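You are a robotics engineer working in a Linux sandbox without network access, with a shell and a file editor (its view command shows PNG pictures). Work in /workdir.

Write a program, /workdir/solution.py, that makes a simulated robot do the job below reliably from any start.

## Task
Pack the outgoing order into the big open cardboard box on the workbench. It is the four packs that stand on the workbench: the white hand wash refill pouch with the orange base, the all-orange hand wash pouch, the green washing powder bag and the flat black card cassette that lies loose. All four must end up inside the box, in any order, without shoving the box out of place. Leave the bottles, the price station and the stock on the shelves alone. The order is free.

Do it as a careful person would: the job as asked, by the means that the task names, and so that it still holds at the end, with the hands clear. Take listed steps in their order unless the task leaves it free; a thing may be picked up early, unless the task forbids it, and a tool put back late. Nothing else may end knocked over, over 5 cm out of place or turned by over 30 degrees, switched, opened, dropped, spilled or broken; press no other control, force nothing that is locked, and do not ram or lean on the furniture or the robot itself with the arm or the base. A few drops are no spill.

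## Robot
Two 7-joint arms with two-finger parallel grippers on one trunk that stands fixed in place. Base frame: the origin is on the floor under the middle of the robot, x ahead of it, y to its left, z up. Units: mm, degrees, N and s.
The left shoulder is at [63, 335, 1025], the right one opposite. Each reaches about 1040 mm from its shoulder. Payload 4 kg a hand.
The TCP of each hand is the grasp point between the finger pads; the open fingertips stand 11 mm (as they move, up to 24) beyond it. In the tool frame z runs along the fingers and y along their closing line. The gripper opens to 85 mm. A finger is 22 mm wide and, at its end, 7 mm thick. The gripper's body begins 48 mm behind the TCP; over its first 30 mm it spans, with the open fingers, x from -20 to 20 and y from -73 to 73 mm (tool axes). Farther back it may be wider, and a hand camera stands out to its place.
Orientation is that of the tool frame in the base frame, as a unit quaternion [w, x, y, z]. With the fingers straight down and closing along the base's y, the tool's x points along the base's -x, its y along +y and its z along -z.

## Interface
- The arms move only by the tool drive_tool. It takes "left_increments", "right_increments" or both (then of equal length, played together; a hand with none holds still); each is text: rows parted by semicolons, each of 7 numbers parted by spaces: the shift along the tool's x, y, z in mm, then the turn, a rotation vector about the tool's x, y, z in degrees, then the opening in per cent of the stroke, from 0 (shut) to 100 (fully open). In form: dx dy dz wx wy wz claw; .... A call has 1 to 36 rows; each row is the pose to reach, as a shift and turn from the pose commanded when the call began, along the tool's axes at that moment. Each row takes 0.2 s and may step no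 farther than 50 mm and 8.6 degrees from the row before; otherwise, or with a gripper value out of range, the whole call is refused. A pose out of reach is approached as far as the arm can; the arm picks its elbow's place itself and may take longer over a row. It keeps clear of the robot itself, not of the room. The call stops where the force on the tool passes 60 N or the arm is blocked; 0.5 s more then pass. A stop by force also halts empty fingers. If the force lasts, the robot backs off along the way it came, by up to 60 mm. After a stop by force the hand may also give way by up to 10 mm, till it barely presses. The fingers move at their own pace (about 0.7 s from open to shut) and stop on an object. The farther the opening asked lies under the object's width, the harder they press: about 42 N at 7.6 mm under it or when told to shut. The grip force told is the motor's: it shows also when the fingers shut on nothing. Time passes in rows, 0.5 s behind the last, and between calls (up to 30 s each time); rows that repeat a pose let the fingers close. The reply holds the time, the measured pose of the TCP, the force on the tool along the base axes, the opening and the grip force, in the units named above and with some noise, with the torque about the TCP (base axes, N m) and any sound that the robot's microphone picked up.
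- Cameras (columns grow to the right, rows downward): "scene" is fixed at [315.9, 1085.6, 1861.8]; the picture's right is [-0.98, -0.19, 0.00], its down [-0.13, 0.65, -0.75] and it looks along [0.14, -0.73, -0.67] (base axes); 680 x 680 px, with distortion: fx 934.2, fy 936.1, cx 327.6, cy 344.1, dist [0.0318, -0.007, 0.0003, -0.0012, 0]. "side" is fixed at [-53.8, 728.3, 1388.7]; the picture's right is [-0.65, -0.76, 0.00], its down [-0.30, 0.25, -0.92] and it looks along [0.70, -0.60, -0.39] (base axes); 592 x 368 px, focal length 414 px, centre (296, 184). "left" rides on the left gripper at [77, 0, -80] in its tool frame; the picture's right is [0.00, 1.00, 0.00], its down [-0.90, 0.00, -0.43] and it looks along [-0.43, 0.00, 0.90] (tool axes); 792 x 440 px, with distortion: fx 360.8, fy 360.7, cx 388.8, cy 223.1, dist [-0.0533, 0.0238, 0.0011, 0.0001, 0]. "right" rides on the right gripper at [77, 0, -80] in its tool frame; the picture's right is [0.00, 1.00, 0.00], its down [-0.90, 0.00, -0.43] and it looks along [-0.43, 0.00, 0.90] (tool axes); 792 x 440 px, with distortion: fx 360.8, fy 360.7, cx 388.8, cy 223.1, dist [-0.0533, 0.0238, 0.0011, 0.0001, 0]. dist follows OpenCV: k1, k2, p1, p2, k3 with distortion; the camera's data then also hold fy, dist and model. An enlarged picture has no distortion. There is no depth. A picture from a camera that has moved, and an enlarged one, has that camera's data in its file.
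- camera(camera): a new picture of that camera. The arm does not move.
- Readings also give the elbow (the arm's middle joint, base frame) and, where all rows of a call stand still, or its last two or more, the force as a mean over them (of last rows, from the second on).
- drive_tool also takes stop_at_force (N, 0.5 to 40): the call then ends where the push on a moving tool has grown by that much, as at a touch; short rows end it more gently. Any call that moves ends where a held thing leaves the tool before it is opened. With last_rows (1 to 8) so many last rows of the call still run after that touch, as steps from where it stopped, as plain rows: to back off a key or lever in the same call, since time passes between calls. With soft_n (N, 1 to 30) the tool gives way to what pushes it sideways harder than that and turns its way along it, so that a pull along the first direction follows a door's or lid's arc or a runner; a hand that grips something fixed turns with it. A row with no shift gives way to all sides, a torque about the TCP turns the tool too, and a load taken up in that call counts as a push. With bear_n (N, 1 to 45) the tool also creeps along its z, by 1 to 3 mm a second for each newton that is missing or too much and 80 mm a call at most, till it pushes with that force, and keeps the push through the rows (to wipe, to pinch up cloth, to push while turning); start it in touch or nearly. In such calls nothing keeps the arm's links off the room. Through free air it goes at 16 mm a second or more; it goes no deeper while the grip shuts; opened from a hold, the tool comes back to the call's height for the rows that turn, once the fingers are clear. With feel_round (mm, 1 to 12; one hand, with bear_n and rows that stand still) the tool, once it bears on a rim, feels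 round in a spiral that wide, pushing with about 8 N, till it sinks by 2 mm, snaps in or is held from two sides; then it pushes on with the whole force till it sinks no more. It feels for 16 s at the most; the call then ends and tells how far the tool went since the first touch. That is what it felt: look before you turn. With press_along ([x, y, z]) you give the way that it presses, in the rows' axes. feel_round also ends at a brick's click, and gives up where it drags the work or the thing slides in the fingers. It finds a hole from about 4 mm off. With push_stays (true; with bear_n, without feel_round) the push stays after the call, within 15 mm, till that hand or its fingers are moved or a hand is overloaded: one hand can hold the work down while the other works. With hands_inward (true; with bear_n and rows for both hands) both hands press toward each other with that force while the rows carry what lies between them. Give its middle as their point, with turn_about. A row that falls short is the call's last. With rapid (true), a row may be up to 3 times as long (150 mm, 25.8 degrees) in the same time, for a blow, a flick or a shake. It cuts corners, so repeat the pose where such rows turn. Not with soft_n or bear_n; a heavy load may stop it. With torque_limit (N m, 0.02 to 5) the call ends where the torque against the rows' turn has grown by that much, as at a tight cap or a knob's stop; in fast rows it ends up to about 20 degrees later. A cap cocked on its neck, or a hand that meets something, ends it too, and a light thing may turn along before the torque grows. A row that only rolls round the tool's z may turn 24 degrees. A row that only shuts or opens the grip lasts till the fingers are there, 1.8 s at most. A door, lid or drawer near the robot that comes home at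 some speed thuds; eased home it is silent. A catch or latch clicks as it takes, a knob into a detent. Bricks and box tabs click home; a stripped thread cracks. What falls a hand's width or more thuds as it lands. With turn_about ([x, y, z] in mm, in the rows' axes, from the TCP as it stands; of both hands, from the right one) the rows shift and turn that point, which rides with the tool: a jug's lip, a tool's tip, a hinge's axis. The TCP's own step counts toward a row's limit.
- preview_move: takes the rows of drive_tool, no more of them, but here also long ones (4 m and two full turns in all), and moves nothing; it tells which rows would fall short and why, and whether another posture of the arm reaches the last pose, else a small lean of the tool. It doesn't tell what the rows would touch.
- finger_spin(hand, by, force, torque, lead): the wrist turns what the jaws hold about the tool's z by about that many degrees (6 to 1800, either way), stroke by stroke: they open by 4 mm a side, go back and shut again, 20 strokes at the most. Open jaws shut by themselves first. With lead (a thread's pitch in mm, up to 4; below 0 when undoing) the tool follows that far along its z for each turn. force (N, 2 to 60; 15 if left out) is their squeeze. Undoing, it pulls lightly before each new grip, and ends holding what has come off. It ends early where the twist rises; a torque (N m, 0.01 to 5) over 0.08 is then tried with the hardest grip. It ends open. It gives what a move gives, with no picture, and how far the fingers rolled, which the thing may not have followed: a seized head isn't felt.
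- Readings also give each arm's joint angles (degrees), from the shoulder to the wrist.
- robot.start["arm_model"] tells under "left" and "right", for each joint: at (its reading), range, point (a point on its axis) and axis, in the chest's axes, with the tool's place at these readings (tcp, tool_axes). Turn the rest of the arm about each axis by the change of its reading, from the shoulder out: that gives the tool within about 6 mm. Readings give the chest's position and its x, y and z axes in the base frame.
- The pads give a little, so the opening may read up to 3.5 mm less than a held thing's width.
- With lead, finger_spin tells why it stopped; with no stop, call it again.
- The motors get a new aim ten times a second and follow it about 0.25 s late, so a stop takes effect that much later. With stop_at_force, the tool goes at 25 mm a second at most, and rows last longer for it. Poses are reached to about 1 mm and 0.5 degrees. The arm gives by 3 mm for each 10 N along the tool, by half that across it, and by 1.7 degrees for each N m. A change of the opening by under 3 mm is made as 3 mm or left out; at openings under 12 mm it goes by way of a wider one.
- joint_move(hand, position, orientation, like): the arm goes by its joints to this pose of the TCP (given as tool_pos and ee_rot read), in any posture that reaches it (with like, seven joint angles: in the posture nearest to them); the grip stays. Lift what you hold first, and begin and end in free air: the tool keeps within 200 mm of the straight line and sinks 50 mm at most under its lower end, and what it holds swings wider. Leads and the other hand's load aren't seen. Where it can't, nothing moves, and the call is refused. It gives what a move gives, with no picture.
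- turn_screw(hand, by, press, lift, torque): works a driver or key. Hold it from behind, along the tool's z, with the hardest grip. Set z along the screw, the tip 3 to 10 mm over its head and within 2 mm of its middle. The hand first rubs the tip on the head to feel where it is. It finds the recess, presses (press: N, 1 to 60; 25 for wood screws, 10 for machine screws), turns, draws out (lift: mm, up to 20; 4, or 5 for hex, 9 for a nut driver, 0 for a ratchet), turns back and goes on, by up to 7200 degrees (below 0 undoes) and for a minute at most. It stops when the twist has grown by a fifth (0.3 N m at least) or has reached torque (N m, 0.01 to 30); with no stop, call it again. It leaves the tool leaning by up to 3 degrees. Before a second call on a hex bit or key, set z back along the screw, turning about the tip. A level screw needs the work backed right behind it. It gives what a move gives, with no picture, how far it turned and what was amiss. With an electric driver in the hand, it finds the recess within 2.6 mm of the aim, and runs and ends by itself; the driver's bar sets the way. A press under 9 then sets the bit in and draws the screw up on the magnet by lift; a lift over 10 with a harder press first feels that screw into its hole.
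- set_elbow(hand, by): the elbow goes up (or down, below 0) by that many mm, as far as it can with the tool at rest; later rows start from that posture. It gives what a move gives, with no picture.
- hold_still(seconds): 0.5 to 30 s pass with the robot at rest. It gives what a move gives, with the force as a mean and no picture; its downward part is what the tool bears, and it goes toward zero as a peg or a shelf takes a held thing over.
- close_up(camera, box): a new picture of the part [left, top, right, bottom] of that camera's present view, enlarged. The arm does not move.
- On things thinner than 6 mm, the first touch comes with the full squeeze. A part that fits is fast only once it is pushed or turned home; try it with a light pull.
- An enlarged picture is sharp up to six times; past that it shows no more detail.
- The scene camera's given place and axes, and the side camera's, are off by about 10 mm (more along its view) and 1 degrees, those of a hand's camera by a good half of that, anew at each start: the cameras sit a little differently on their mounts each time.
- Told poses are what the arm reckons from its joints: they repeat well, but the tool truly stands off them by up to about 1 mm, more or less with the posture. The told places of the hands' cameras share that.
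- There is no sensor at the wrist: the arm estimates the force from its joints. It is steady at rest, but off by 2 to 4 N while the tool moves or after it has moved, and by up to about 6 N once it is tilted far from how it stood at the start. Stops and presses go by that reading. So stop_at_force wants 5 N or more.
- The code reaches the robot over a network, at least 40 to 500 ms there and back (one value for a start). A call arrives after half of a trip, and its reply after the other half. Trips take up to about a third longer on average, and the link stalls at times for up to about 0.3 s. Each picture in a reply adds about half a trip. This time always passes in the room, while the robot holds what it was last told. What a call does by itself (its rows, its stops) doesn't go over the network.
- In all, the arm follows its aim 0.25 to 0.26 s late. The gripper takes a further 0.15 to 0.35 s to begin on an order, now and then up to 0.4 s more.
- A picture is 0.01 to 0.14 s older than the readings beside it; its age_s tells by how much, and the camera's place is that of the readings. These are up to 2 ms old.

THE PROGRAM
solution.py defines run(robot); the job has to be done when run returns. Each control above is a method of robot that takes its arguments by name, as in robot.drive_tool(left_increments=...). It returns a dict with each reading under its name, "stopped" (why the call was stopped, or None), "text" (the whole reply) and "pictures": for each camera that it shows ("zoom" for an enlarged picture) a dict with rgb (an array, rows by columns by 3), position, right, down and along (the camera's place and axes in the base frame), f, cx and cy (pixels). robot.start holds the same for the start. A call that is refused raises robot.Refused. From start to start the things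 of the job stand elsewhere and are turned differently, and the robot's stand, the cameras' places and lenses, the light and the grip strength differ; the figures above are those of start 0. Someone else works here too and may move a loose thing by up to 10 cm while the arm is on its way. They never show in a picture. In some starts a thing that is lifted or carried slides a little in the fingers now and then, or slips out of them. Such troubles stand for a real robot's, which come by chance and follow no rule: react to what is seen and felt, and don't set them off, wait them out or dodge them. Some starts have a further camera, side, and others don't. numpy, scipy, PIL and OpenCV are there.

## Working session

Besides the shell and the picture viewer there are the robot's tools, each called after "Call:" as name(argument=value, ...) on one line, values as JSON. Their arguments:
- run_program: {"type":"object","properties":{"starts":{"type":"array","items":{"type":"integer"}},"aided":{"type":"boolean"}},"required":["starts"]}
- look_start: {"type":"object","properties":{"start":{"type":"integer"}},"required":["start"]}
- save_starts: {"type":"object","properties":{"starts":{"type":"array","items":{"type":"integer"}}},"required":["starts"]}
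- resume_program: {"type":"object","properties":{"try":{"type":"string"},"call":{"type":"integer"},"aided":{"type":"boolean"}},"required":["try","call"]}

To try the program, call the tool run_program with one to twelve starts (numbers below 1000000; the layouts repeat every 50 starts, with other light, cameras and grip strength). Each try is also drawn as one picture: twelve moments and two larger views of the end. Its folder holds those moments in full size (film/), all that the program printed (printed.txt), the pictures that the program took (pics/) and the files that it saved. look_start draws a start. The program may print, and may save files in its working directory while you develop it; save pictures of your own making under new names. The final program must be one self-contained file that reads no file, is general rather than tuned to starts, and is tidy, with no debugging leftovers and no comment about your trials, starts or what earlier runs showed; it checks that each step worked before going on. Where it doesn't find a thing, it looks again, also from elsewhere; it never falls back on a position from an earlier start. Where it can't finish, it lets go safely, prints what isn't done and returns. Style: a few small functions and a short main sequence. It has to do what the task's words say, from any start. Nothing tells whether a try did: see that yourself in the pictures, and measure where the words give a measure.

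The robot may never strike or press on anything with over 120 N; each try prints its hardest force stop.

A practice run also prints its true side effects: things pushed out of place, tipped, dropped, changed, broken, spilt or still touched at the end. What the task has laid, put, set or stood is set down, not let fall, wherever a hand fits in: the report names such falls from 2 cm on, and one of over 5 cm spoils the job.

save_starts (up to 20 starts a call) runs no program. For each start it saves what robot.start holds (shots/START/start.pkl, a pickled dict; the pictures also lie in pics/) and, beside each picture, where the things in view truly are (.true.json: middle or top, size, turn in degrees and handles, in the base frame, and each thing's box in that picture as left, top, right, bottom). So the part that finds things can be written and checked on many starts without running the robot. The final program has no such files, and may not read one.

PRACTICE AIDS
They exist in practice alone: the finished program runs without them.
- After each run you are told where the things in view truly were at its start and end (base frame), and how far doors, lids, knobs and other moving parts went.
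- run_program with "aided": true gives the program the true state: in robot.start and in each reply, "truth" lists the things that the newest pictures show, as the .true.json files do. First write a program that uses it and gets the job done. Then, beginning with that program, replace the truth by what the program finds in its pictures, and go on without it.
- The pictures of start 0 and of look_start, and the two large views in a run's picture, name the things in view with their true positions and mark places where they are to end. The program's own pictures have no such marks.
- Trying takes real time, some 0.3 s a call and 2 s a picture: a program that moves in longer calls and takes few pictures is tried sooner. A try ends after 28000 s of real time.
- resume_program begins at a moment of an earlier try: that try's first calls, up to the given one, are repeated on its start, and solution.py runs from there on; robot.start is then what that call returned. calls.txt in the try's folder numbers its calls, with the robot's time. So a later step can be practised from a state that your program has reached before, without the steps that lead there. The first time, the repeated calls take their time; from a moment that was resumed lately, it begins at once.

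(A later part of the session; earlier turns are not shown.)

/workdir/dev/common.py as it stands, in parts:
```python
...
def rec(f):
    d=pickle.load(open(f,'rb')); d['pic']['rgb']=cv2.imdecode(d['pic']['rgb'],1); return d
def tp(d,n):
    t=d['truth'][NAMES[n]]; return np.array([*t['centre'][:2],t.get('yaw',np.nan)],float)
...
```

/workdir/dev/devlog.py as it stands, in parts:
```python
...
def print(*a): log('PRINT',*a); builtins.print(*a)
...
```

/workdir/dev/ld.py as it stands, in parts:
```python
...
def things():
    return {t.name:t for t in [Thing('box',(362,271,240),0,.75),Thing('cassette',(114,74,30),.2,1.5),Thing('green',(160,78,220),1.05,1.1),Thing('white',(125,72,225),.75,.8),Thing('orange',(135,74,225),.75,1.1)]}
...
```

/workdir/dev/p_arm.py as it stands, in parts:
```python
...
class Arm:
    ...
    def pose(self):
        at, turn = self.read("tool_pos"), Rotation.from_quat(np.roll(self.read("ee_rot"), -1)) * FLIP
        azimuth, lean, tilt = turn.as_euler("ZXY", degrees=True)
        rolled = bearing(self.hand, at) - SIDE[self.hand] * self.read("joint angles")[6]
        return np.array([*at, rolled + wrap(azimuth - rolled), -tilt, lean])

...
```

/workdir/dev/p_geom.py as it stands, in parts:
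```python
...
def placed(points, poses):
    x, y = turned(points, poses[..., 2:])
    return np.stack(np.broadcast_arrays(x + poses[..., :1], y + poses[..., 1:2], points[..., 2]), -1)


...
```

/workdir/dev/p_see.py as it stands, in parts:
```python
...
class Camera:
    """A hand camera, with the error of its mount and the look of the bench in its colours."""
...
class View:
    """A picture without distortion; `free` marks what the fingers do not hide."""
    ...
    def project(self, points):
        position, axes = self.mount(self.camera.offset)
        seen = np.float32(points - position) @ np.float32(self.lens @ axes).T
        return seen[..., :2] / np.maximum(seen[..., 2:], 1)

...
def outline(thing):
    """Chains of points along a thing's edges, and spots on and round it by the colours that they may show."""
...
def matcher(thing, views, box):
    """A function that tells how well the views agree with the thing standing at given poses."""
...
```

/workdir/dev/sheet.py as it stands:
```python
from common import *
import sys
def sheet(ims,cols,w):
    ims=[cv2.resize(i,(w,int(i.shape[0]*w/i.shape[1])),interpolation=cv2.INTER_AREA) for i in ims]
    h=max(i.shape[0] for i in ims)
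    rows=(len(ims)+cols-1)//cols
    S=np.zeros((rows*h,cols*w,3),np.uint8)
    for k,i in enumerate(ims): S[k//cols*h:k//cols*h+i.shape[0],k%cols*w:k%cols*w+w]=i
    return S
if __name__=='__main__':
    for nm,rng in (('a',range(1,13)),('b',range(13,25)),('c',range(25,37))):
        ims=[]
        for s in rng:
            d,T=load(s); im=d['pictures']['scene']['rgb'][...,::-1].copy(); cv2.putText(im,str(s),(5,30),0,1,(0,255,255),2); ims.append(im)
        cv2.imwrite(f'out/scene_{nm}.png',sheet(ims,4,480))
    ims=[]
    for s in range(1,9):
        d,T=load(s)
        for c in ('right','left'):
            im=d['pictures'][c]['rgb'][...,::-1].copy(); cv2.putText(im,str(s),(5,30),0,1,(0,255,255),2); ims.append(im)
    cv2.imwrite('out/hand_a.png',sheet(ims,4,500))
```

```bash
cd /workdir/dev; python sm.py 107; cut -c1-230 ../runs/107_start438/log.txt | sed 's/ j=\[[^]]*\]//' | grep -v '^    travel' | sed -n 1,75p
```

```text
107_start408 T P8.1/36s C1.8 c1.7 c1.3 ✓ P7.3/20s W1.1 w0.7!v17[-7.0, -1.0, -3.0] ✓ P7.7/15s O1.3 o0.6!v22[-3.0, 9.0, -5.0] ✓ P8.7/9s G1.3 g1.4 ✓ sw32 c:1.8/2,1.8/1,1.5/1,1.8/2 w:0.6/5,0.8/4,0.5/22 o:0.6/3,0.7/17 g:1.1/3
107_start410 T C1.8 c1.8 c0.2!v12[-4.0, 51.0, 13.0] TAKE cassette✗ C1.8 TAKE cassette✗ C1.8 c1.8 c1.3 ✓ W0.7!v22[-8.0, 1.0, -4.0] w0.5 ✓ O1.2 o1.2 ✓ G1.1 g1.5 ✓ sw14 c:1.7/3,1.7/3,1.6/3,1.6/4 w:0.9/4,0.9/4,1.0/1 o:0.8/6,0.7/19 g:0.8/12
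107_start415 T P16.1/35s C1.8 c1.7 c1.4 ✓ P14.6/30s W0.8 w0.5!v17[-7.0, -5.0, -2.0] ✓ P12.0/24s O1.3 o0.7 ✓ P9.1/10s G1.3 g1.1 ✓ sw48 c:1.7/2,1.6/3,1.6/3,1.7/2 w:0.4/22,0.5/4,1.0/3 o:0.5/25,0.9/1 g:0.8/3
107_start422 T P6.4/31s C1.8 c1.8 c1.4 ✓ P7.9/22s W0.8 w0.7 ✓ P9.0/16s O1.4 o0.8 ✓ P6.7/7s G1.2 g0.9 ✓ sw48 c:1.8/2,1.8/1,1.8/1,1.7/3 w:0.9/5,0.8/5,1.1/5 o:0.6/6,0.8/5 g:0.6/8
107_start424 T P19.1/42s C1.8 c1.7 c1.2 ✓ P18.6/22s W0.9 w0.9!v17[-10.0, 4.0, -2.0] ✓ P19.8/16s O1.2 o0.7 SNAG13 ✓ P21.6/10s G1.2 g1.3 SNAG20 ✓ sw30 c:1.8/1,1.8/3,1.8/2,1.8/1 w:0.7/5,0.7/6,1.2/4 o:0.6/1,0.4/9 g:0.6/5
107_start430 T P13.0/35s C1.8 c1.8 c1.2 STOP@carryt=108(slip) CARRY cassette✗ T P5.2/28s C1.7 c1.6 c1.2 STOP@carryt=233(slip) CARRY cassette✗ T P5.2/17s C1.7 c1.7 c1.3 ✓ P5.3/12s W0.8 w0.7 ✓ P4.6/5s O1.3 o0.9!v46[-6.0, 0.0, -2.0] ✓ P4.6/2s G1.3 g1.3 ✓ sw29 c:1.8/2,1.8/2,1.8/1,1.8/2 w:0.7/6,0.5/5,0.7/6 o:0.6/5,0.9/2 g:0.7/3
107_start438 T P30.7/53s W1.0 w0.7!v11[10.0, 2.0, -4.0] ✓ P30.9/36s C1.8 c1.3 c0.8!v17[-16.0, 2.0, -2.0] TAKE cassette✗ P30.9/38s C1.8 c1.2 c0.8!v21[-16.0, 2.0, -2.0] TAKE cassette✗ P30.9/37s O1.2 o0.7!v24[0.0, -10.0, -2.0] STOP@carryt=338(slip) CARRY orange✗ T P30.8/37s O0.9 o0.9 ✓ P31.1/22s C1.7 c1.3 c0.8!v41[-14.0, 2.0, -1.0] TAKE cassette✗ P31.1/19s C1.7 c1.2 c0.8!v45[-15.0, 3.0, 0.0] TAKE cassette✗ P31.1/23s C1.7 c1.3 c0.8!v49[-15.0, 2.0, -1.0] TAKE cassette✗ P31.1/21s C1.8 c1.3 c0.8!v53[-15.0, 2.0, -1.0] TAKE cassette✗ P31.1/21s C1.7 c1.3 c0.8!v57[-15.0, 2.0, -2.0] TAKE cassette✗ P31.1/21s C1.7 c1.3 c0.8!v61[-15.0, 3.0, -3.0] TAKE cassette✗ P31.1/18s C1.7 c1.3 c0.8!v65[-15.0, 2.0, -2.0] TAKE cassette✗ P31.1/18s C1.7 c1.3 c0.8!v69[-15.0, 3.0, 0.0] TAKE cassette✗ P31.1/19s C1.7 c1.3 c0.8!v73[-15.0, 2.0, -1.0] TAKE cassette✗ P31.1/20s C1.7 c1.3 c0.8!v77[-14.0, 2.0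, -2.0] TAKE cassette✗ P31.1/23s C1.7 c1.3 c0.8!v81[-15.0, 2.0, -2.0] TAKE cassette✗ P31.1/23s C1.7 c1.3 c0.8!v85[-15.0, 3.0, -2.0] TAKE cassette✗ P31.0/20s C1.7 c1.3 c0.8!v89[-15.0, 3.0, -2.0] TAKE cassette✗ P31.0/21s C1.7 c1.3 c0.8!v93[-14.0, 2.0, -1.0] TAKE cassette✗ P31.0/21s C1.7 c1.3 c0.8!v97[-15.0, 2.0, -2.0] TAKE cassette✗ P31.0/21s C1.7 c1.2 c0.8!v101[-15.0, 2.0, -2.0] TAKE cassette✗ P31.0/21s C1.7 c1.3 c0.8!v105[-15.0, 2.0, -2.0] TAKE cassette✗ P31.0/22s C1.7 c1.3 c0.8!v109[-15.0, 3.0, 0.0] TAKE cassette✗ P31.0/22s C1.7 c1.3 c0.7!v113[-15.0, 3.0, -2.0] TAKE cassette✗ PRINT Not done: the cassette pack is not in the box. PRINT Not done: the green pack is not in the box. sw11 w:0.5/9,0.5/9 o:0.8/1
TOUR
  loc v8 box n=10 [918.5  78.3  75.4] s=0.76 was None err [ 1.6 -1.1  0.4] z880
  loc v8 cassette n=10 [521.2 497.7  -5.1] s=1.20 was None err [ 1.1  1.8 -0.1] z775
  loc v8 green n=10 [723.1 559.3 -81.7] s=0.95 was None err [-2.8  3.5  1.3] z870
  loc v8 orange n=10 [ 526.8 -343.5   28.5] s=0.90 was None err [ 2.2 -1.8 -1.5] z872
  loc v8 white n=10 [ 727.  -271.3   55. ] s=0.95 was None err [ 1.1 -0.5 -0. ] z872
PLAN 30.7 53s ['white', 'cassette', 'orange', 'green'] [  6.  33.   4.  -5. -10.   2. -90.  67.  -4.   6.  24.  25.  39.   4.]
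  loc v10 white n=2 [ 728.9 -270.2   52.3] s=1.00 was [ 727.  -271.3   55. ] err [ 3.2 -1.1 -2.7] z872
    take t=88 r [ 728.7 -268.5 1037.2   52.8   33.3   -2.5] err=[ 1.   0.7 -0.1] F=[-0.8 -1.  -0.3] w=55.3 sw=-3 
  loc v11 white n=1 [ 730.9 -263.3   51.4] s=0.71 was [ 728.9 -270.2   52.3] err [ 9.8  1.6 -3.6] z872
    take t=94 r [ 727.9 -269.3  951.7   52.2   33.3   -2.5] err=[ 0.2 -0.1 -0.6] F=[1.4 0.3 0.9] w=55.3 sw=-5 
    take t=96 r [ 727.6 -268.9  951.8   51.8   33.    -2.8] err=[-0.3  0.4  0.1] F=[ 0.2 -0.6 -0.8] w=1.8 sw=-5 
WAY [ 728 -269  952   52   33   -3] [ 796   -8 1228   20   43    2] [831   8 986  20  39   1] [831   8 961  20  39   1] gf 26.0
TAKE white -> True
    carry t=99 r [ 736.3 -268.7 1222.3   52.4   34.4   -4.2] err=[-0.5 -1.  -1.1] F=[ -1.3  -0.2 -10.1] w=1.8 sw=-5 ext=-68:81 uvz=[ 10  -1 -85] box=[917.0, 77.0]75.0 
    carry t=103 r [ 795.7   -7.6 1230.5   20.6   43.5    1.7] err=[-0.1  0.5  2.9] F=[-0.1 -1.4 -9. ] w=2.1 sw=9 ext=-60:62 uvz=[  6   1 -90] box=[917.0, 77.0]75.0 
    lower t=107 r [ 830.2    7.9 1026.1   20.5   39.4    1.6] err=[-0.9  0.1 -0.4] F=[-0.1  0.3 -8.1] w=1.8 sw=9 ext=-56:68 uvz=[  1   2 -94] box=[917.0, 77.0]75.0 
    lower t=111 r [830.7   8.5 971.2  20.5  39.4   1.6] err=[-0.4  0.7 18.1] F=[-1.2 -1.5 -4. ] w=1.8 sw=10 ext=-53:66 uvz=[  4   2 -93] box=[917.0, 77.0]75.0 STOP row 11 (right hand): the force on 
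    let_go t=114 r [830.9   8.8 970.2  20.6  39.4   1.7] err=[ 0.2  0.3 -1. ] F=[-0.2 -0.4  0.7] w=54.9 sw=10 ext=-57:59 uvz=[  1   5 -93] box=[917.0, 77.0]75.0 
    let_go t=116 r [830.6   7.5 985.4  20.6  39.4   1.7] err=[-0.2 -0.8 -0.8] F=[ 1.  -0.9 -2.2] w=55.3 sw=10 ext=-57:60 uvz=[   2    5 -108] box=[917.0, 77.0]75.0 
    let_go t=119 r [ 830.9    8.3 1001.6   20.6   39.3    1.1] err=[-0.   0.2  0.4] F=[-0.3 -1.5 -2.2] w=55.3 sw=11 ext=-58:59 uvz=[   2    4 -125] box=[917.0, 77.0]75.0 
    let_go t=123 r [ 831.6    7.6 1015.7   20.6   39.9    1.6] err=[ 0.6 -0.3 -0.5] F=[-0.2  1.3 -0.7] w=54.9 sw=11 ext=-58:58 uvz=[   0    6 -139] box=[917.0, 77.0]75.0 
    let_go t=126 r [ 830.3    8.  1030.9   20.1   39.4    1.1] err=[ 0.   0.6 -0.3] F=[-0.6 -0.4 -2.3] w=54.9 sw=11 ext=-57:59 uvz=[   1    5 -154] box=[917.0, 77.0]75.0 
    let_go t=129 r [ 827.3    6.4 1047.    20.6   39.9    1.6] err=[-0.3  0.2  0.8] F=[-0.8 -0.4 -2. ] w=54.9 sw=11 ext=-54:63 uvz=[   5    5 -170] box=[917.0, 77.0]75.0 
    let_go t=133 r [ 795.3   -8.5 1226.8   20.6   43.     1.6] err=[-0.5 -0.4 -0.8] F=[-1.  -1.2  0.6] w=54.9 sw=8 ext=-19:98 uvz=[  40    8 -350] box=[917.0, 77.0]75.0 
LET_GO white -> None
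CARRY white -> True
    pack_next t=134 r [ 795.2   -8.3 1227.1   20.6   43.     1.6] err=[-0.1  0.2  0.3] F=[-1.2 -1.2  0.5] w=54.9 sw=8 
    pack_next t=136 r [ 795.2   -8.3 1227.1   20.6   43.     1.6] err=[0. 0. 0.] F=[-1.2 -1.2  0.6] w=84.7 sw=8 
  loc v13 box n=2 [919.1  77.   75.4] s=0.90 was [918.5  78.3  75.4] err [ 0.5 -2.1  0.4] z880
  loc v13 white IN n=2 [836.8  19.2  35. ] s=0.49 was [839.3  11.8  20.5] err [9.1 1.2 nan] z877
PLAN 30.9 36s ['cassette', 'orange', 'green'] [ 36. -19. -14.  50. -22.   2.  26. -70.  -2.  65.   2.  -1.  70.   8.]
  loc v15 cassette n=2 [519.1 498.8  -3.8] s=1.75 was [521.2 497.7  -5.1] err [-1.1  2.7  1.2] z775
    take t=195 l [561.5 496.1 869.8  -4.1 -14.9   0. ] err=[0.5 0.1 0.8] F=[-1.2 -0.8  0.1] w=85.0 sw=2 
    still_there t=196 l [560.8 495.9 869.1  -3.6 -14.9  -0. ] err=[-0.2 -0.1  0.1] F=[-0.5 -0.5 -0.4] w=85.0 sw=2 
  loc v16 cassette n=1 [518.5 498.9  -4.8] s=1.30 was [519.1 498.8  -3.8] err [-1.7  2.8  0.2] z775
    still_there t=201 l [560.6 495.4 809.7  -4.7 -14.9  -0. ] err=[ 0.2  0.  -0.3] F=[-0.6  0.3 -0.5] w=85.0 sw=2 
  loc v17 cassette n=1 [504.8 500.1  -6.6] s=0.80 was [518.5 498.9  -4.8] err [-15.5   2.3  -1.6] z775
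TAKE cassette -> False
    pack_next t=203 l [560.6 495.3 810.   -4.7 -14.9  -0. ] err=[ 0.  -0.1  0.3] F=[-0.5  0.4 -0.5] w=85.0 sw=2 
    rise t=206 l [ 560.6  495.7 1085.4   -5.2  -15.    -0.1] err=[0.  0.4 0.4] F=[ 0.  -0.9 -0.1] w=85.0 sw=3 
    pack_next t=207 l [ 560.9  495.6 1084.9   -5.2  -15.1   -0.1] err=[ 0.3 -0.1 -0.5] F=[-0.2 -1.1 -0.5] w=85.0 sw=3 
PLAN 30.9 38s ['cassette', 'orange', 'green'] [ 22. -18. -15.  49. -32.   7.  39. -70.   0.  65.   6.   1.  77.  10.]
  loc v19 cassette n=2 [519.5 499.3  -4.2] s=1.75 was [504.8 500.1  -6.6] err [-0.8  3.2  0.8] z775
    take t=259 l [561.  496.  869.   -4.1 -15.1   0. ] err=[-0.4 -0.2  0. ] F=[-0.6 -0.8 -0.4] w=85.0 sw=3 
    still_there t=260 l [562.1 496.2 869.   -4.5 -15.1  -0. ] err=[0.7 0.  0. ] F=[-1.  -0.9 -0.1] w=85.0 sw=2 
  loc v20 cassette n=1 [518.6 498.9  -4.2] s=1.24 was [519.5 499.3  -4.2] err [-1.6  2.8  0.8] z775
    still_there t=265 l [559.9 495.8 809.7  -4.2 -14.9   0. ] err=[-0.6 -0.1 -0.3] F=[-0.6  0.5 -0.6] w=85.0 sw=2 
  loc v21 cassette n=1 [504.7 499.9  -7. ] s=0.76 was [518.6 498.9  -4.2] err [-15.6   2.   -2. ] z775
TAKE cassette -> False
    pack_next t=267 l [560.  495.8 810.1  -4.2 -14.9   0. ] err=[0.1 0.  0.4] F=[-0.6  0.4 -0.6] w=85.0 sw=2 
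    rise t=270 l [ 559.2  495.5 1084.9   -4.2  -14.8    0. ] err=[-0.8 -0.3 -0.1] F=[-0.3 -1.  -0.1] w=85.0 sw=3 
    pack_next t=271 l [ 559.3  495.3 1084.6   -4.2  -14.9    0. ] err=[ 0.1 -0.2 -0.3] F=[-0.3 -0.8 -0.1] w=85.0 sw=3 
PLAN 30.9 37s ['orange', 'cassette', 'green'] [  -3.   40.   -7.   10.   -5.   -1. -126.    8.   -5.   11.  -18.   34.   25.   -0.]
  loc v23 orange n=2 [ 527.9 -344.3   28.3] s=1.20 was [ 526.8 -343.5   28.5] err [ 2.8 -3.  -1.7] z872
    take t=328 r [ 528.6 -346.6 1043.1   28.3   39.7    3.5] err=[-0.2 -0.6  0.2] F=[ 0.4 -1.1  0.7] w=54.9 sw=-1 
  loc v24 orange n=1 [ 528.6 -351.2   27.8] s=0.68 was [ 527.9 -344.3   28.3] err [ 0.2 -9.5 -2.2] z872
    take t=334 r [ 529.2 -346.3  957.1   28.4   39.6    3. ] err=[ 0.4 -0.3 -0.8] F=[-0.8  1.1  0.6] w=54.9 sw=-2 
    take t=337 r [ 529.3 -346.2  957.1   28.3   39.6    3.1] err=[0.1 0.1 0. ] F=[-0.7  0.9 -0.9] w=1.8 sw=-2 
WAY [ 529 -346  958   28   40    3] [ 857  -50 1234   15   51   -1] [ 880  -42 1003   15   51   -1] [880 -42 969  15  51  -1] gf 26.8
TAKE orange -> True
    carry t=338 r [ 532.7 -345.9 1080.1   28.2   40.1    3.2] err=[  -1.3    0.4 -148.2] F=[-0.7 -0.4 -1.4] w=0.0 sw=-1 ext=-30:107 uvz=[  44   13 -209] box=[917.0, 77.0]75.0 STOP row 6 (right hand)
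CARRY orange -> False
    pack_next t=341 r [ 533.1 -345.9 1080.2   28.2   40.1    3.3] err=[0.4 0.  0.1] F=[ 0.  -1.2 -0.9] w=55.3 sw=-1 
    pack_next t=342 r [ 533.1 -345.9 1080.1   28.2   40.1    3.3] err=[ 0.   0.  -0.1] F=[ 0.1 -1.2 -0.8] w=85.0 sw=-1 
TOUR
  loc v32 box n=8 [919.3  78.8  75.2] s=0.81 was [919.1  77.   75.4] err [ 2.3 -1.7  0.2] z880
  loc v32 cassette n=8 [516.7 498.3  -5. ] s=0.67 was [504.7 499.9  -7. ] err [-3.5  2.   0. ] z775
  loc v32 green n=8 [722.5 559.9 -82.9] s=0.80 was [723.1 559.3 -81.7] err [-3.6  3.   0.1] z870
  loc v32 orange n=8 [ 569.9 -306.2   28.6] s=0.79 was None err [2.6 0.6 nan] z871
PLAN 30.8 37s ['orange', 'cassette', 'green'] [ -17.   40.   -1.    5.   -3.   -0. -128.   10.   -5.   11.  -22.   34.   20.    0.]
  loc v34 orange n=2 [ 571.  -309.7   28.3] s=0.88 was [ 569.9 -306.2   28.6] err [ 1.8 -2.9  nan] z871
    take t=435 r [ 570.9 -309.6 1042.4   28.4   39.9    0.5] err=[-0.2  0.4 -0.6] F=[ 1.1 -0.7 -1.2] w=55.3 sw=-1 
  loc v35 orange n=1 [ 569.8 -306.9   28.6] s=0.86 was [ 571.  -309.7   28.3] err [2.1 0.1 nan] z871
    take t=440 r [ 570.9 -310.4  958.1   28.4   39.8    0.5] err=[-0.2 -0.4  0.1] F=[ 0.3 -1.8 -0.9] w=55.3 sw=-4 
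```

```bash
cd /workdir/dev; cat vm.py; python - <<'E'
from ld import *
d='/workdir/runs/107_start438'
ims=[]
for n in (16,17):
    r=rec(glob.glob(f'{d}/v{n:03d}_*')[0]); cam=Camera(); cam.offset,cam.wood=r['cam']; v=View(r['pic'],cam)
    T=things(); c=T['cassette']; box=T['box']; box.pose=tp(r,'box'); c.pose=tp(r,'cassette')
    im=v.rgb[...,::-1].copy(); im[v.free==0]//=2
    for pose,col in((c.pose,(0,255,0)),(np.array([504.8,500.1,-6.6]),(0,0,255))):
        ch,sp=outline(c)
        cv2.polylines(im,[v.project(placed(ch[0],pose)).round().astype(int)],False,col,1)
        for k in sp:
            for p in v.project(placed(sp[k],pose)).round().astype(int): cv2.circle(im,tuple(map(int,p)),2,col,-1)
        print(n,matcher(c,[v],box)(pose[None],1))
    ims.append(im)
cv2.imwrite('out/a.png',np.hstack(ims))
E
```

```text
"""montage of logged views: vm.py out cols width run_dir n n n ..."""
import sys,glob
from common import *
from sheet import sheet
out,cols,w,d=sys.argv[1],int(sys.argv[2]),int(sys.argv[3]),sys.argv[4]
ims=[]
for n in sys.argv[5:]:
    f=glob.glob(f'/workdir/runs/{d}/v{int(n):03d}_*.pkl')[0]; im=rec(f)['pic']['rgb'][...,::-1].copy()
    cv2.putText(im,f.split('/')[-1][:-4],(5,22),0,0.7,(0,255,255),2); ims.append(im)
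cv2.imwrite(out,sheet(ims,cols,w))
16 [0.29]
16 [0.47]
17 [0.11]
17 [0.77]
```

View /workdir/dev/out/a.png

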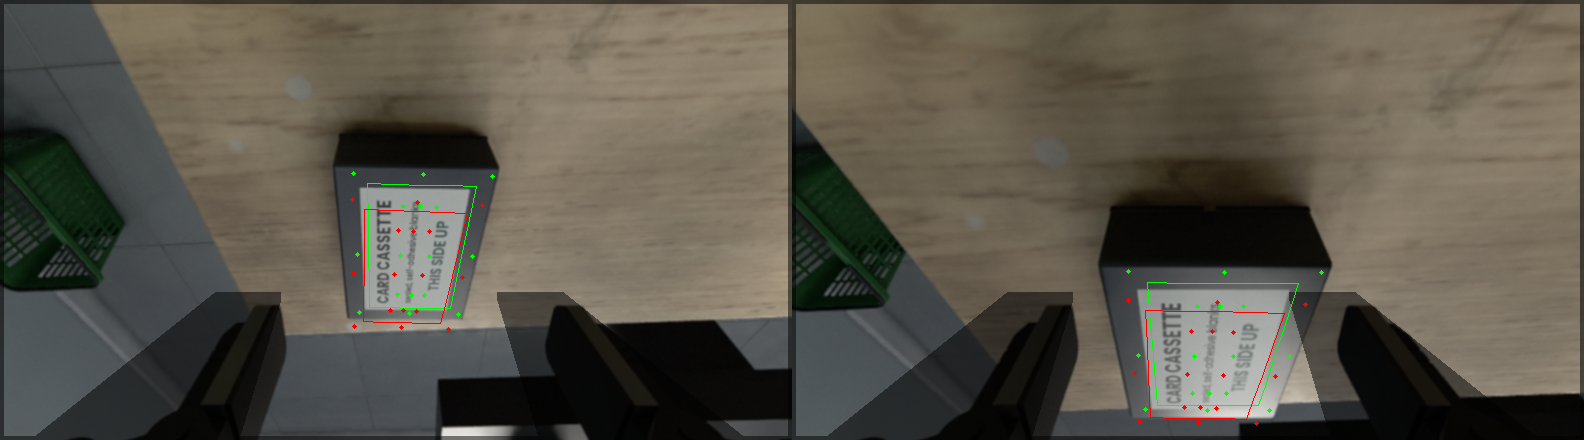

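```bash
cd /workdir/dev; f(){ cut -c1-250 ../runs/$1/log.txt | sed 's/ j=\[[^]]*\]//; s/ ext=[^ ]*//' | grep -v '^    travel'; }; f 107_start424 | awk '/box=/{b=$0; sub(/.*box=/,"",b); sub(/ STOP.*/,"",b); if(b!=p){print prev; print "  >>>" $0}; p=b} /^(WAY|LET|PLAN)/{print} {prev=$0}'; echo; f 107_start415 | awk '/box=/{b=$0; sub(/.*box=/,"",b); sub(/ STOP.*/,"",b); if(b!=p){print prev; print "  >>>" $0}; p=b} /^(WAY|LET|PLAN)/{print} {prev=$0}'; echo; f 107_start430 | grep -A2 -B1 '^WAY' | head -16
```

```text
PLAN 19.1 42s ['cassette', 'white', 'orange', 'green'] [-13.  18.   0. -22.   6.   8.  19.  11.  13.  22. -25.  21.  35.  15.]
WAY [493 242 784 -75  18   0] [ 896   57 1068   -5   54   -4] [929  45 817  -5  39   0] [929  45 797  -5  39   0] gf 42.4
TAKE cassette -> True
  >>>    carry t=92 l [ 486.2  244.3 1059.3  -75.    21.6    7.6] err=[-0.8  0.8  0.6] F=[ 1.8  0.2 -3.6] w=74.0 sw=1 uvz=[21  0 -7] box=[912.0, 29.0]-157.0 
    lower t=106 l [928.7  47.2 858.4  -4.7  38.9   0.2] err=[-0.4  1.8  1. ] F=[ 3.1  3.7 -3.3] w=74.0 sw=-30 uvz=[22  0  0] box=[912.0, 29.0]-157.0 
  >>>    lower t=110 l [929.7  44.7 800.9  -5.3  39.6  -0.1] err=[ 0.6 -0.7 12. ] F=[ 4.1  1.7 -0.7] w=74.0 sw=-29 uvz=[22  0 -1] box=[908.0, 28.0]-156.0 STOP row 11 (left hand): the force on the tool changed by a
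    lower t=111 l [929.5  44.6 800.9  -5.3  39.6  -0.2] err=[ 0.4 -0.8 12. ] F=[ 3.7  1.2 -0.1] w=74.0 sw=-30 uvz=[23 -1 -1] box=[908.0, 28.0]-156.0 STOP row 4 (left hand): the force on the tool changed by as
  >>>    let_go t=112 l [929.2  45.1 800.1  -5.3  39.6  -0.2] err=[-0.3  0.5 -0.8] F=[3.8 1.9 0.6] w=85.2 sw=-29 uvz=[ 27  -1 -19] box=[908.0, 28.0]-156.0 
LET_GO cassette -> None
PLAN 18.6 22s ['white', 'orange', 'green'] [ -41.   33.   -1.    9.  -21.    7. -123.  -88.  -20.    3.   -4.   31.   20.    9.]
WAY [ 599 -380  953  -48   33   -1] [ 816 -112 1228   -3   45    2] [ 836 -104  991   -3   36   -1] [ 836 -104  960   -3   36   -1] gf 38.1
    lower t=188 r [ 837.5 -103.5 1032.8   -3.2   36.5   -1.2] err=[1.9 0.8 2. ] F=[ 0.  -1.1 -5.3] w=1.6 sw=-10 uvz=[  7  -1 -88] box=[908.0, 28.0]-156.0 
  >>>    lower t=192 r [ 835.3 -104.   964.9   -3.1   36.5   -1.5] err=[-0.3  0.3 13.4] F=[ 3.1  0.2 -2.8] w=1.6 sw=-8 uvz=[  4  -2 -86] box=[908.0, 28.0]-156.0 STOP row 13 (right hand): the force on the tool cha
    lower t=193 r [ 835.7 -104.4  965.1   -3.6   36.4   -1.5] err=[ 0.1 -0.1 13.6] F=[ 4.5  1.1 -3.4] w=1.6 sw=-8 uvz=[  3  -1 -86] box=[908.0, 28.0]-156.0 STOP row 3 (right hand): the force on the tool chan
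  >>>    let_go t=195 r [ 836.3 -103.8  968.1   -3.5   36.5   -1.4] err=[0.6 0.6 3. ] F=[ 4.4  2.5 -0.3] w=54.8 sw=-8 uvz=[ -2  -2 -91] box=[908.0, 27.0]-156.0 
LET_GO white -> None
PLAN 19.8 16s ['orange', 'green'] [ 16.  40.   2.  -1.  -6.  -6. -56.  87.   2.  12. -33.  33.  40.  -0.]
WAY [ 509 -257  958   -1   40    0] [ 787   65 1234   31   52    1] [ 823   84 1003   31   52    1] [823  84 969  31  52   1] gf 37.3
    lower t=273 r [ 822.3   85.  1041.8   31.3   51.6    1.4] err=[-0.4  0.7 -1.1] F=[ 0.3 -3.1 -2.4] w=1.6 sw=-18 uvz=[   9    3 -103] box=[908.0, 27.0]-156.0 
  >>>    lower t=277 r [822.1  84.3 978.9  31.   52.2   1.3] err=[-0.6  0.  17.5] F=[ 1.1 -4.8  0.9] w=1.6 sw=-15 uvz=[   6    2 -100] box=[908.0, 27.0]-156.0 STOP row 12 (right hand): the force on the tool chang
    lower t=278 r [822.1  83.8 977.9  31.1  52.2   1.5] err=[-0.6 -0.5 16.5] F=[ 0.3 -4.9  1. ] w=1.6 sw=-15 uvz=[   7    2 -100] box=[908.0, 27.0]-156.0 STOP row 4 (right hand): the force on the tool change
  >>>    let_go t=280 r [826.7  78.5 978.3  30.9  52.5   1.5] err=[ 4.6 -5.3  0.4] F=[ 4.9 -6.2  2.4] w=54.4 sw=-15 uvz=[  -6   13 -101] box=[906.0, 28.0]-156.0 
    let_go t=280 r [826.7  78.5 978.3  30.9  52.5   1.5] err=[ 4.6 -5.3  0.4] F=[ 4.9 -6.2  2.4] w=54.4 sw=-15 uvz=[  -6   13 -101] box=[906.0, 28.0]-156.0 
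  >>>    let_go t=282 r [820.4  86.  989.4  31.1  51.5   0.9] err=[-1.8  2.1 -3.5] F=[ 2.3 -7.9 -2.7] w=54.4 sw=-15 uvz=[  -6   13 -112] box=[902.0, 34.0]-157.0 
    let_go t=282 r [820.4  86.  989.4  31.1  51.5   0.9] err=[-1.8  2.1 -3.5] F=[ 2.3 -7.9 -2.7] w=54.4 sw=-15 uvz=[  -6   13 -112] box=[902.0, 34.0]-157.0 
  >>>    let_go t=284 r [820.8  86.  982.8  31.2  52.4   2.2] err=[-1.3  2.2  4.9] F=[ 0.6 -4.8  4.2] w=54.8 sw=-15 uvz=[  -6   13 -106] box=[901.0, 34.0]-157.0 
    let_go t=284 r [820.8  86.  982.8  31.2  52.4   2.2] err=[-1.3  2.2  4.9] F=[ 0.6 -4.8  4.2] w=54.8 sw=-15 uvz=[  -6   13 -106] box=[901.0, 34.0]-157.0 
  >>>    let_go t=286 r [821.6  84.9 968.1  31.1  51.3   1.6] err=[-0.5  1.1  6.2] F=[ 5.3 -2.9 12.9] w=54.8 sw=-15 uvz=[ -6  14 -91] box=[901.0, 35.0]-157.0 
    let_go t=287 r [822.1  85.2 969.8  31.3  52.2   1.4] err=[ 0.   1.4 -8.1] F=[ 3.7 -3.3  4.3] w=54.8 sw=-14 uvz=[ -7  14 -93] box=[901.0, 35.0]-157.0 
  >>>    let_go t=289 r [823.9  81.  967.4  31.1  51.5   1.8] err=[ 1.8 -4.2 -2.4] F=[ 3.1 -4.8 -0.4] w=74.0 sw=-15 uvz=[ -8  22 -90] box=[898.0, 38.0]-157.0 
LET_GO orange -> None
PLAN 21.6 10s ['green'] [  21.   30.    9.   12.    6.   -1. -108.   12.   17.   13.   12.   30.   23.   -0.]
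WAY [702 433 945 -42  30   7] [ 774   19 1224   -7   43   -4] [795  10 990  -7  43  -4] [795  10 959  -7  43  -4] gf 36.0
    lower t=368 l [ 795.6    4.1 1030.3   -8.3   43.5   -4.2] err=[ 0.1 -6.   0.6] F=[  2.3   1.3 -10.2] w=2.0 sw=-12 uvz=[ 11  -9 -83] box=[898.0, 38.0]-157.0 
  >>>    lower t=371 l [795.4  12.6 975.3  -6.4  42.6  -3.2] err=[-0.1  2.5 23.9] F=[ 4.   0.4 -7.9] w=1.6 sw=-14 uvz=[  7  -3 -92] box=[898.0, 38.0]-157.0 STOP row 10 (left hand): the force on the tool changed b
    lower t=373 l [795.5  11.7 975.   -6.5  42.5  -3.5] err=[ 0.   1.6 23.6] F=[ 5.1  2.4 -7.5] w=1.6 sw=-13 uvz=[  4  -3 -93] box=[898.0, 38.0]-157.0 STOP row 3 (left hand): the force on the tool changed by
  >>>    let_go t=375 l [794.5  10.9 973.3  -6.5  41.4  -3.3] err=[-1.  -0.8 -1.7] F=[ 3.2 -1.5 -3.3] w=55.2 sw=-13 uvz=[  0  10 -94] box=[898.0, 38.0]-157.0 
    let_go t=379 l [794.9  12.  977.6  -6.5  43.   -3.6] err=[-0.6  0.3  2.6] F=[ 3.   2.2 -6.9] w=55.2 sw=-13 uvz=[ -1  14 -99] box=[898.0, 38.0]-157.0 
  >>>    let_go t=381 l [794.3  11.  972.   -6.8  41.1  -3.2] err=[-1.2 -0.7 13. ] F=[1.  0.4 7.7] w=55.2 sw=-12 uvz=[ -2  13 -95] box=[898.0, 38.0]-157.0 STOP short
    let_go t=381 l [794.3  11.  972.   -6.8  41.1  -3.2] err=[-1.2 -0.7 13. ] F=[1.  0.4 7.7] w=55.2 sw=-12 uvz=[ -2  13 -95] box=[898.0, 38.0]-157.0 STOP short
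  >>>    let_go t=382 l [795.1  11.6 973.6  -6.5  42.1  -3.5] err=[-0.4 -0.1 -1.4] F=[ 1.6 -2.2  7.7] w=55.2 sw=-13 uvz=[ -3  12 -97] box=[898.0, 38.0]-157.0 
    let_go t=393 l [795.7  11.5 977.6  -6.2  42.7  -3.1] err=[ 0.2 -0.2  2.6] F=[ 2.1 -0.1 -6.6] w=54.4 sw=-13 uvz=[ -2  14 -99] box=[898.0, 38.0]-157.0 
  >>>    let_go t=395 l [794.2  11.  972.3  -6.5  41.2  -3.3] err=[-1.3 -0.7 13.3] F=[0.7 2.  6.1] w=54.4 sw=-12 uvz=[ -2  14 -94] box=[898.0, 38.0]-157.0 STOP short
    let_go t=395 l [794.2  11.  972.3  -6.5  41.2  -3.3] err=[-1.3 -0.7 13.3] F=[0.7 2.  6.1] w=54.4 sw=-12 uvz=[ -2  14 -94] box=[898.0, 38.0]-157.0 STOP short
  >>>    let_go t=396 l [794.6  11.1 973.7  -6.4  42.   -3.6] err=[-0.9 -0.6 -1.3] F=[2.1 0.2 6.1] w=54.4 sw=-12 uvz=[ -2  14 -96] box=[898.0, 38.0]-157.0 
LET_GO green -> None

PLAN 16.1 35s ['cassette', 'white', 'orange', 'green'] [ -8.  18. -31. -24. -11. -26.  -2.  -7. -24.  16. -14.  11.  18.  15.]
WAY [492 452 784  82  18   0] [ 883   76 1065  -42   47    6] [901  71 805 -42  34   0] [901  71 794 -42  34   0] gf 30.6
TAKE cassette -> True
  >>>    carry t=94 l [ 501.1  454.7 1074.5   81.6    7.3   23.9] err=[-1.1 -0.2 -0.3] F=[-1.7 -1.4 -1.8] w=74.0 sw=0 uvz=[ 22   5 -12] box=[888.0, 71.0]-87.0 
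    lower t=110 l [901.   71.7 844.  -41.4  33.8   0.1] err=[ 0.1  0.9 -1. ] F=[ 0.7 -1.1 -1.5] w=74.0 sw=48 uvz=[25  0 -2] box=[888.0, 71.0]-87.0 
  >>>    lower t=113 l [900.9  71.2 798.2 -41.7  33.5   0.1] err=[ 0.   0.4 12. ] F=[1.2 0.1 0.9] w=74.0 sw=45 uvz=[26  0 -2] box=[888.0, 71.0]-87.0 STOP row 10 (left hand): the force on the tool changed by as muc
    lower t=114 l [900.6  71.6 797.  -41.7  33.5   0.1] err=[-0.3  0.8 10.8] F=[ 0.1  0.3 -0.2] w=74.0 sw=45 uvz=[26  0 -3] box=[888.0, 71.0]-87.0 STOP row 4 (left hand): the force on the tool changed by as m
  >>>    let_go t=116 l [901.2  70.7 798.3 -41.7  33.5   0.1] err=[ 0.6 -0.9  1.3] F=[-0.9 -0.2 -0.1] w=85.1 sw=46 uvz=[ 27  -1 -17] box=[888.0, 71.0]-87.0 
LET_GO cassette -> None
PLAN 14.6 30s ['white', 'orange', 'green'] [  47.   36.   11.   11.   21.   17. -136.   65.  -20.    5.  -18.   31.   19.    7.]
WAY [ 727 -351  955   92   36  -11] [ 816  -68 1230    0   47   -4] [834 -61 994   0  41  -6] [834 -61 963   0  41  -6] gf 26.4
    lower t=202 r [ 833.9  -60.6 1034.1   -0.2   40.7   -5.8] err=[ 0.1  0.2 -0. ] F=[-0.5  0.3 -4.2] w=1.6 sw=31 uvz=[ 10  -4 -89] box=[888.0, 71.0]-87.0 
  >>>    lower t=207 r [833.2 -61.2 964.2  -0.6  41.3  -6. ] err=[-0.6 -0.4  9.4] F=[ 0.1 -0.7  0.3] w=1.6 sw=30 uvz=[ 12  -4 -86] box=[888.0, 71.0]-87.0 STOP row 12 (right hand): the force on the tool changed by
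    lower t=207 r [833.2 -61.2 964.2  -0.6  41.3  -6. ] err=[-0.6 -0.4  9.4] F=[ 0.1 -0.7  0.3] w=1.6 sw=30 uvz=[ 12  -4 -86] box=[888.0, 71.0]-87.0 STOP row 12 (right hand): the force on the tool changed by
  >>>    let_go t=209 r [832.3 -57.8 964.2  -0.5  41.2  -5.9] err=[-0.9  3.4  0. ] F=[-1.1  2.7  1.9] w=54.7 sw=30 uvz=[ 19 -15 -87] box=[885.0, 68.0]-87.0 
    let_go t=209 r [832.3 -57.8 964.2  -0.5  41.2  -5.9] err=[-0.9  3.4  0. ] F=[-1.1  2.7  1.9] w=54.7 sw=30 uvz=[ 19 -15 -87] box=[885.0, 68.0]-87.0 
  >>>    let_go t=210 r [834.7 -63.1 977.6  -0.5  41.1  -6.4] err=[ 1.4 -2.  -1.6] F=[-3.   2.2  0.8] w=54.7 sw=30 uvz=[  16  -15 -101] box=[883.0, 65.0]-86.0 
    let_go t=210 r [834.7 -63.1 977.6  -0.5  41.1  -6.4] err=[ 1.4 -2.  -1.6] F=[-3.   2.2  0.8] w=54.7 sw=30 uvz=[  16  -15 -101] box=[883.0, 65.0]-86.0 
  >>>    let_go t=214 r [833.3 -62.3 992.7  -0.6  40.9  -6.1] err=[-0.1 -1.3 -1.5] F=[-1.5 -0.2  2.5] w=55.3 sw=30 uvz=[  18  -15 -116] box=[883.0, 64.0]-86.0 
LET_GO white -> None
PLAN 12.0 24s ['orange', 'green'] [ 30.  40.  -2.  10.  21.  10. -70.  60. -22.  -1.  12.  17.   9.  10.]
WAY [ 520 -214  958   57   40    1] [ 827  -17 1234    1   49    8] [835 -12 981   1  40   5] [835 -12 964   1  40   5] gf 24.9
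    lower t=303 r [ 834.4  -13.2 1020.9    1.2   39.8    4.6] err=[-0.4 -1.3 -0.1] F=[-0.9 -1.  -4.4] w=2.0 sw=7 uvz=[  1   3 -95] box=[883.0, 64.0]-86.0 
  >>>    lower t=306 r [834.4 -11.8 975.8   0.7  39.8   4.6] err=[-0.4  0.1 20.1] F=[-1.9 -0.3 -2.2] w=1.6 sw=8 uvz=[ -2   3 -97] box=[883.0, 64.0]-86.0 STOP row 10 (right hand): the force on the tool changed by 
    lower t=308 r [834.8 -12.  973.4   0.7  39.8   4.6] err=[ 0.  -0.1 17.7] F=[-2.7 -0.5  3.4] w=1.6 sw=9 uvz=[ -3   3 -95] box=[883.0, 64.0]-86.0 STOP row 4 (right hand): the force on the tool changed by a
  >>>    let_go t=311 r [834.7 -12.  972.6   0.6  39.9   4.6] err=[-0.1  0.  -0.8] F=[-2.  -0.7  3.6] w=55.3 sw=9 uvz=[-10   5 -96] box=[883.0, 64.0]-86.0 
LET_GO orange -> None
PLAN 9.1 10s ['green'] [ 27.  27.  13. -24.  64.  11. 108.  34.  20.  15.  19.  29.  11.   0.]
WAY [812 367 943  23  27  -5] [ 835  180 1223    9   42   -7] [846 177 987   9  42  -6] [846 177 958   9  42  -6] gf 29.6
    lower t=387 l [ 846.   177.2 1027.5    9.    41.9   -6.4] err=[-0.5 -0.2  0.6] F=[ -0.4  -1.1 -10.8] w=1.6 sw=-1 uvz=[ -1  -5 -94] box=[883.0, 64.0]-86.0 
  >>>    lower t=391 l [846.4 176.8 971.9   8.9  42.4  -6.6] err=[-0.1 -0.6 21.8] F=[ 0.1 -0.3 -6.2] w=2.0 sw=-3 uvz=[  3  -1 -96] box=[883.0, 64.0]-86.0 STOP row 11 (left hand): the force on the tool changed by 
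    lower t=392 l [845.9 177.4 969.9   9.   41.8  -6.5] err=[-0.6  0.  19.8] F=[ 0.  -0.7 -4.1] w=1.6 sw=-3 uvz=[  3  -1 -95] box=[883.0, 64.0]-86.0 STOP row 4 (left hand): the force on the tool changed by a
  >>>    let_go t=395 l [845.9 177.7 966.6   8.7  41.6  -6.6] err=[ 0.   0.3 -3.3] F=[-0.4 -2.3  0.6] w=54.7 sw=-2 uvz=[  1   5 -92] box=[883.0, 64.0]-86.0 
LET_GO green -> None

    take t=105 l [465.8  89.5 784.5  78.3  28.3   0.1] err=[-0.1 -0.1  0.2] F=[-1.   0.8 -1.7] w=74.0 sw=-1 
WAY [466  89 784  78  28   0] [ 821  -48 1056  -32   39    1] [843 -59 790 -32  31   0] [843 -59 790 -32  31   0] gf 36.5
TAKE cassette -> True
    carry t=108 l [455.9  95.  948.8  77.5  27.3  -1.5] err=[   0.3   -0.  -107.4] F=[-0.3  1.8 -1.4] w=48.0 sw=-0 uvz=[ -45   15 -174] box=[858.0, -36.0]10.0 STOP row 8 (left hand): the held thing l
--
    take t=231 l [432.8  82.4 783.9 -93.2  23.8   0.2] err=[ 0.2 -0.1  0.4] F=[-2.6 -1.1  0.2] w=74.0 sw=8 
WAY [432  83 784 -93  24   0] [ 871    1 1060   -9   45   -3] [881  -3 792  -9  34   0] [881  -3 792  -9  34   0] gf 35.9
TAKE cassette -> True
    carry t=233 l [424.6  88.6 922.6 -93.2  24.3   1.5] err=[  -0.2    0.4 -133.5][ 0.  -1.3 -2. ] F=[-1.2 -2.8 -0.1] w=53.2 sw=1 uvz=[  17    2 -148] box=[858.0, -36.0]10.0 STOP row 7 (left hand): the held t
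--
    take t=344 l [427.9 110.5 783.9 -93.   27.3  -0.1] err=[-0.1  0.1  0.2] F=[-1.8 -2.3  2.4] w=74.0 sw=9 
WAY [428 111 784 -93  27   0] [ 873   -3 1056  -10   44   -3] [871  -2 789 -10  32   0] [871  -2 789 -10  32   0] gf 35.9
TAKE cassette -> True
    carry t=348 l [ 436.   106.6 1057.6  -93.2   26.    -2. ] err=[0.2 0.9 0.9] F=[-1.8 -1.4  0.1] w=74.0 sw=1 uvz=[ 40   0 -10] box=[858.0, -36.0]10.0 
--
    take t=428 r [ 778.3 -467.1  945.     5.8   24.    -2.1] err=[ 0.3  0.2 -0.5] F=[ 1.2 -0.3 -1.9] w=2.8 sw=-1 
```

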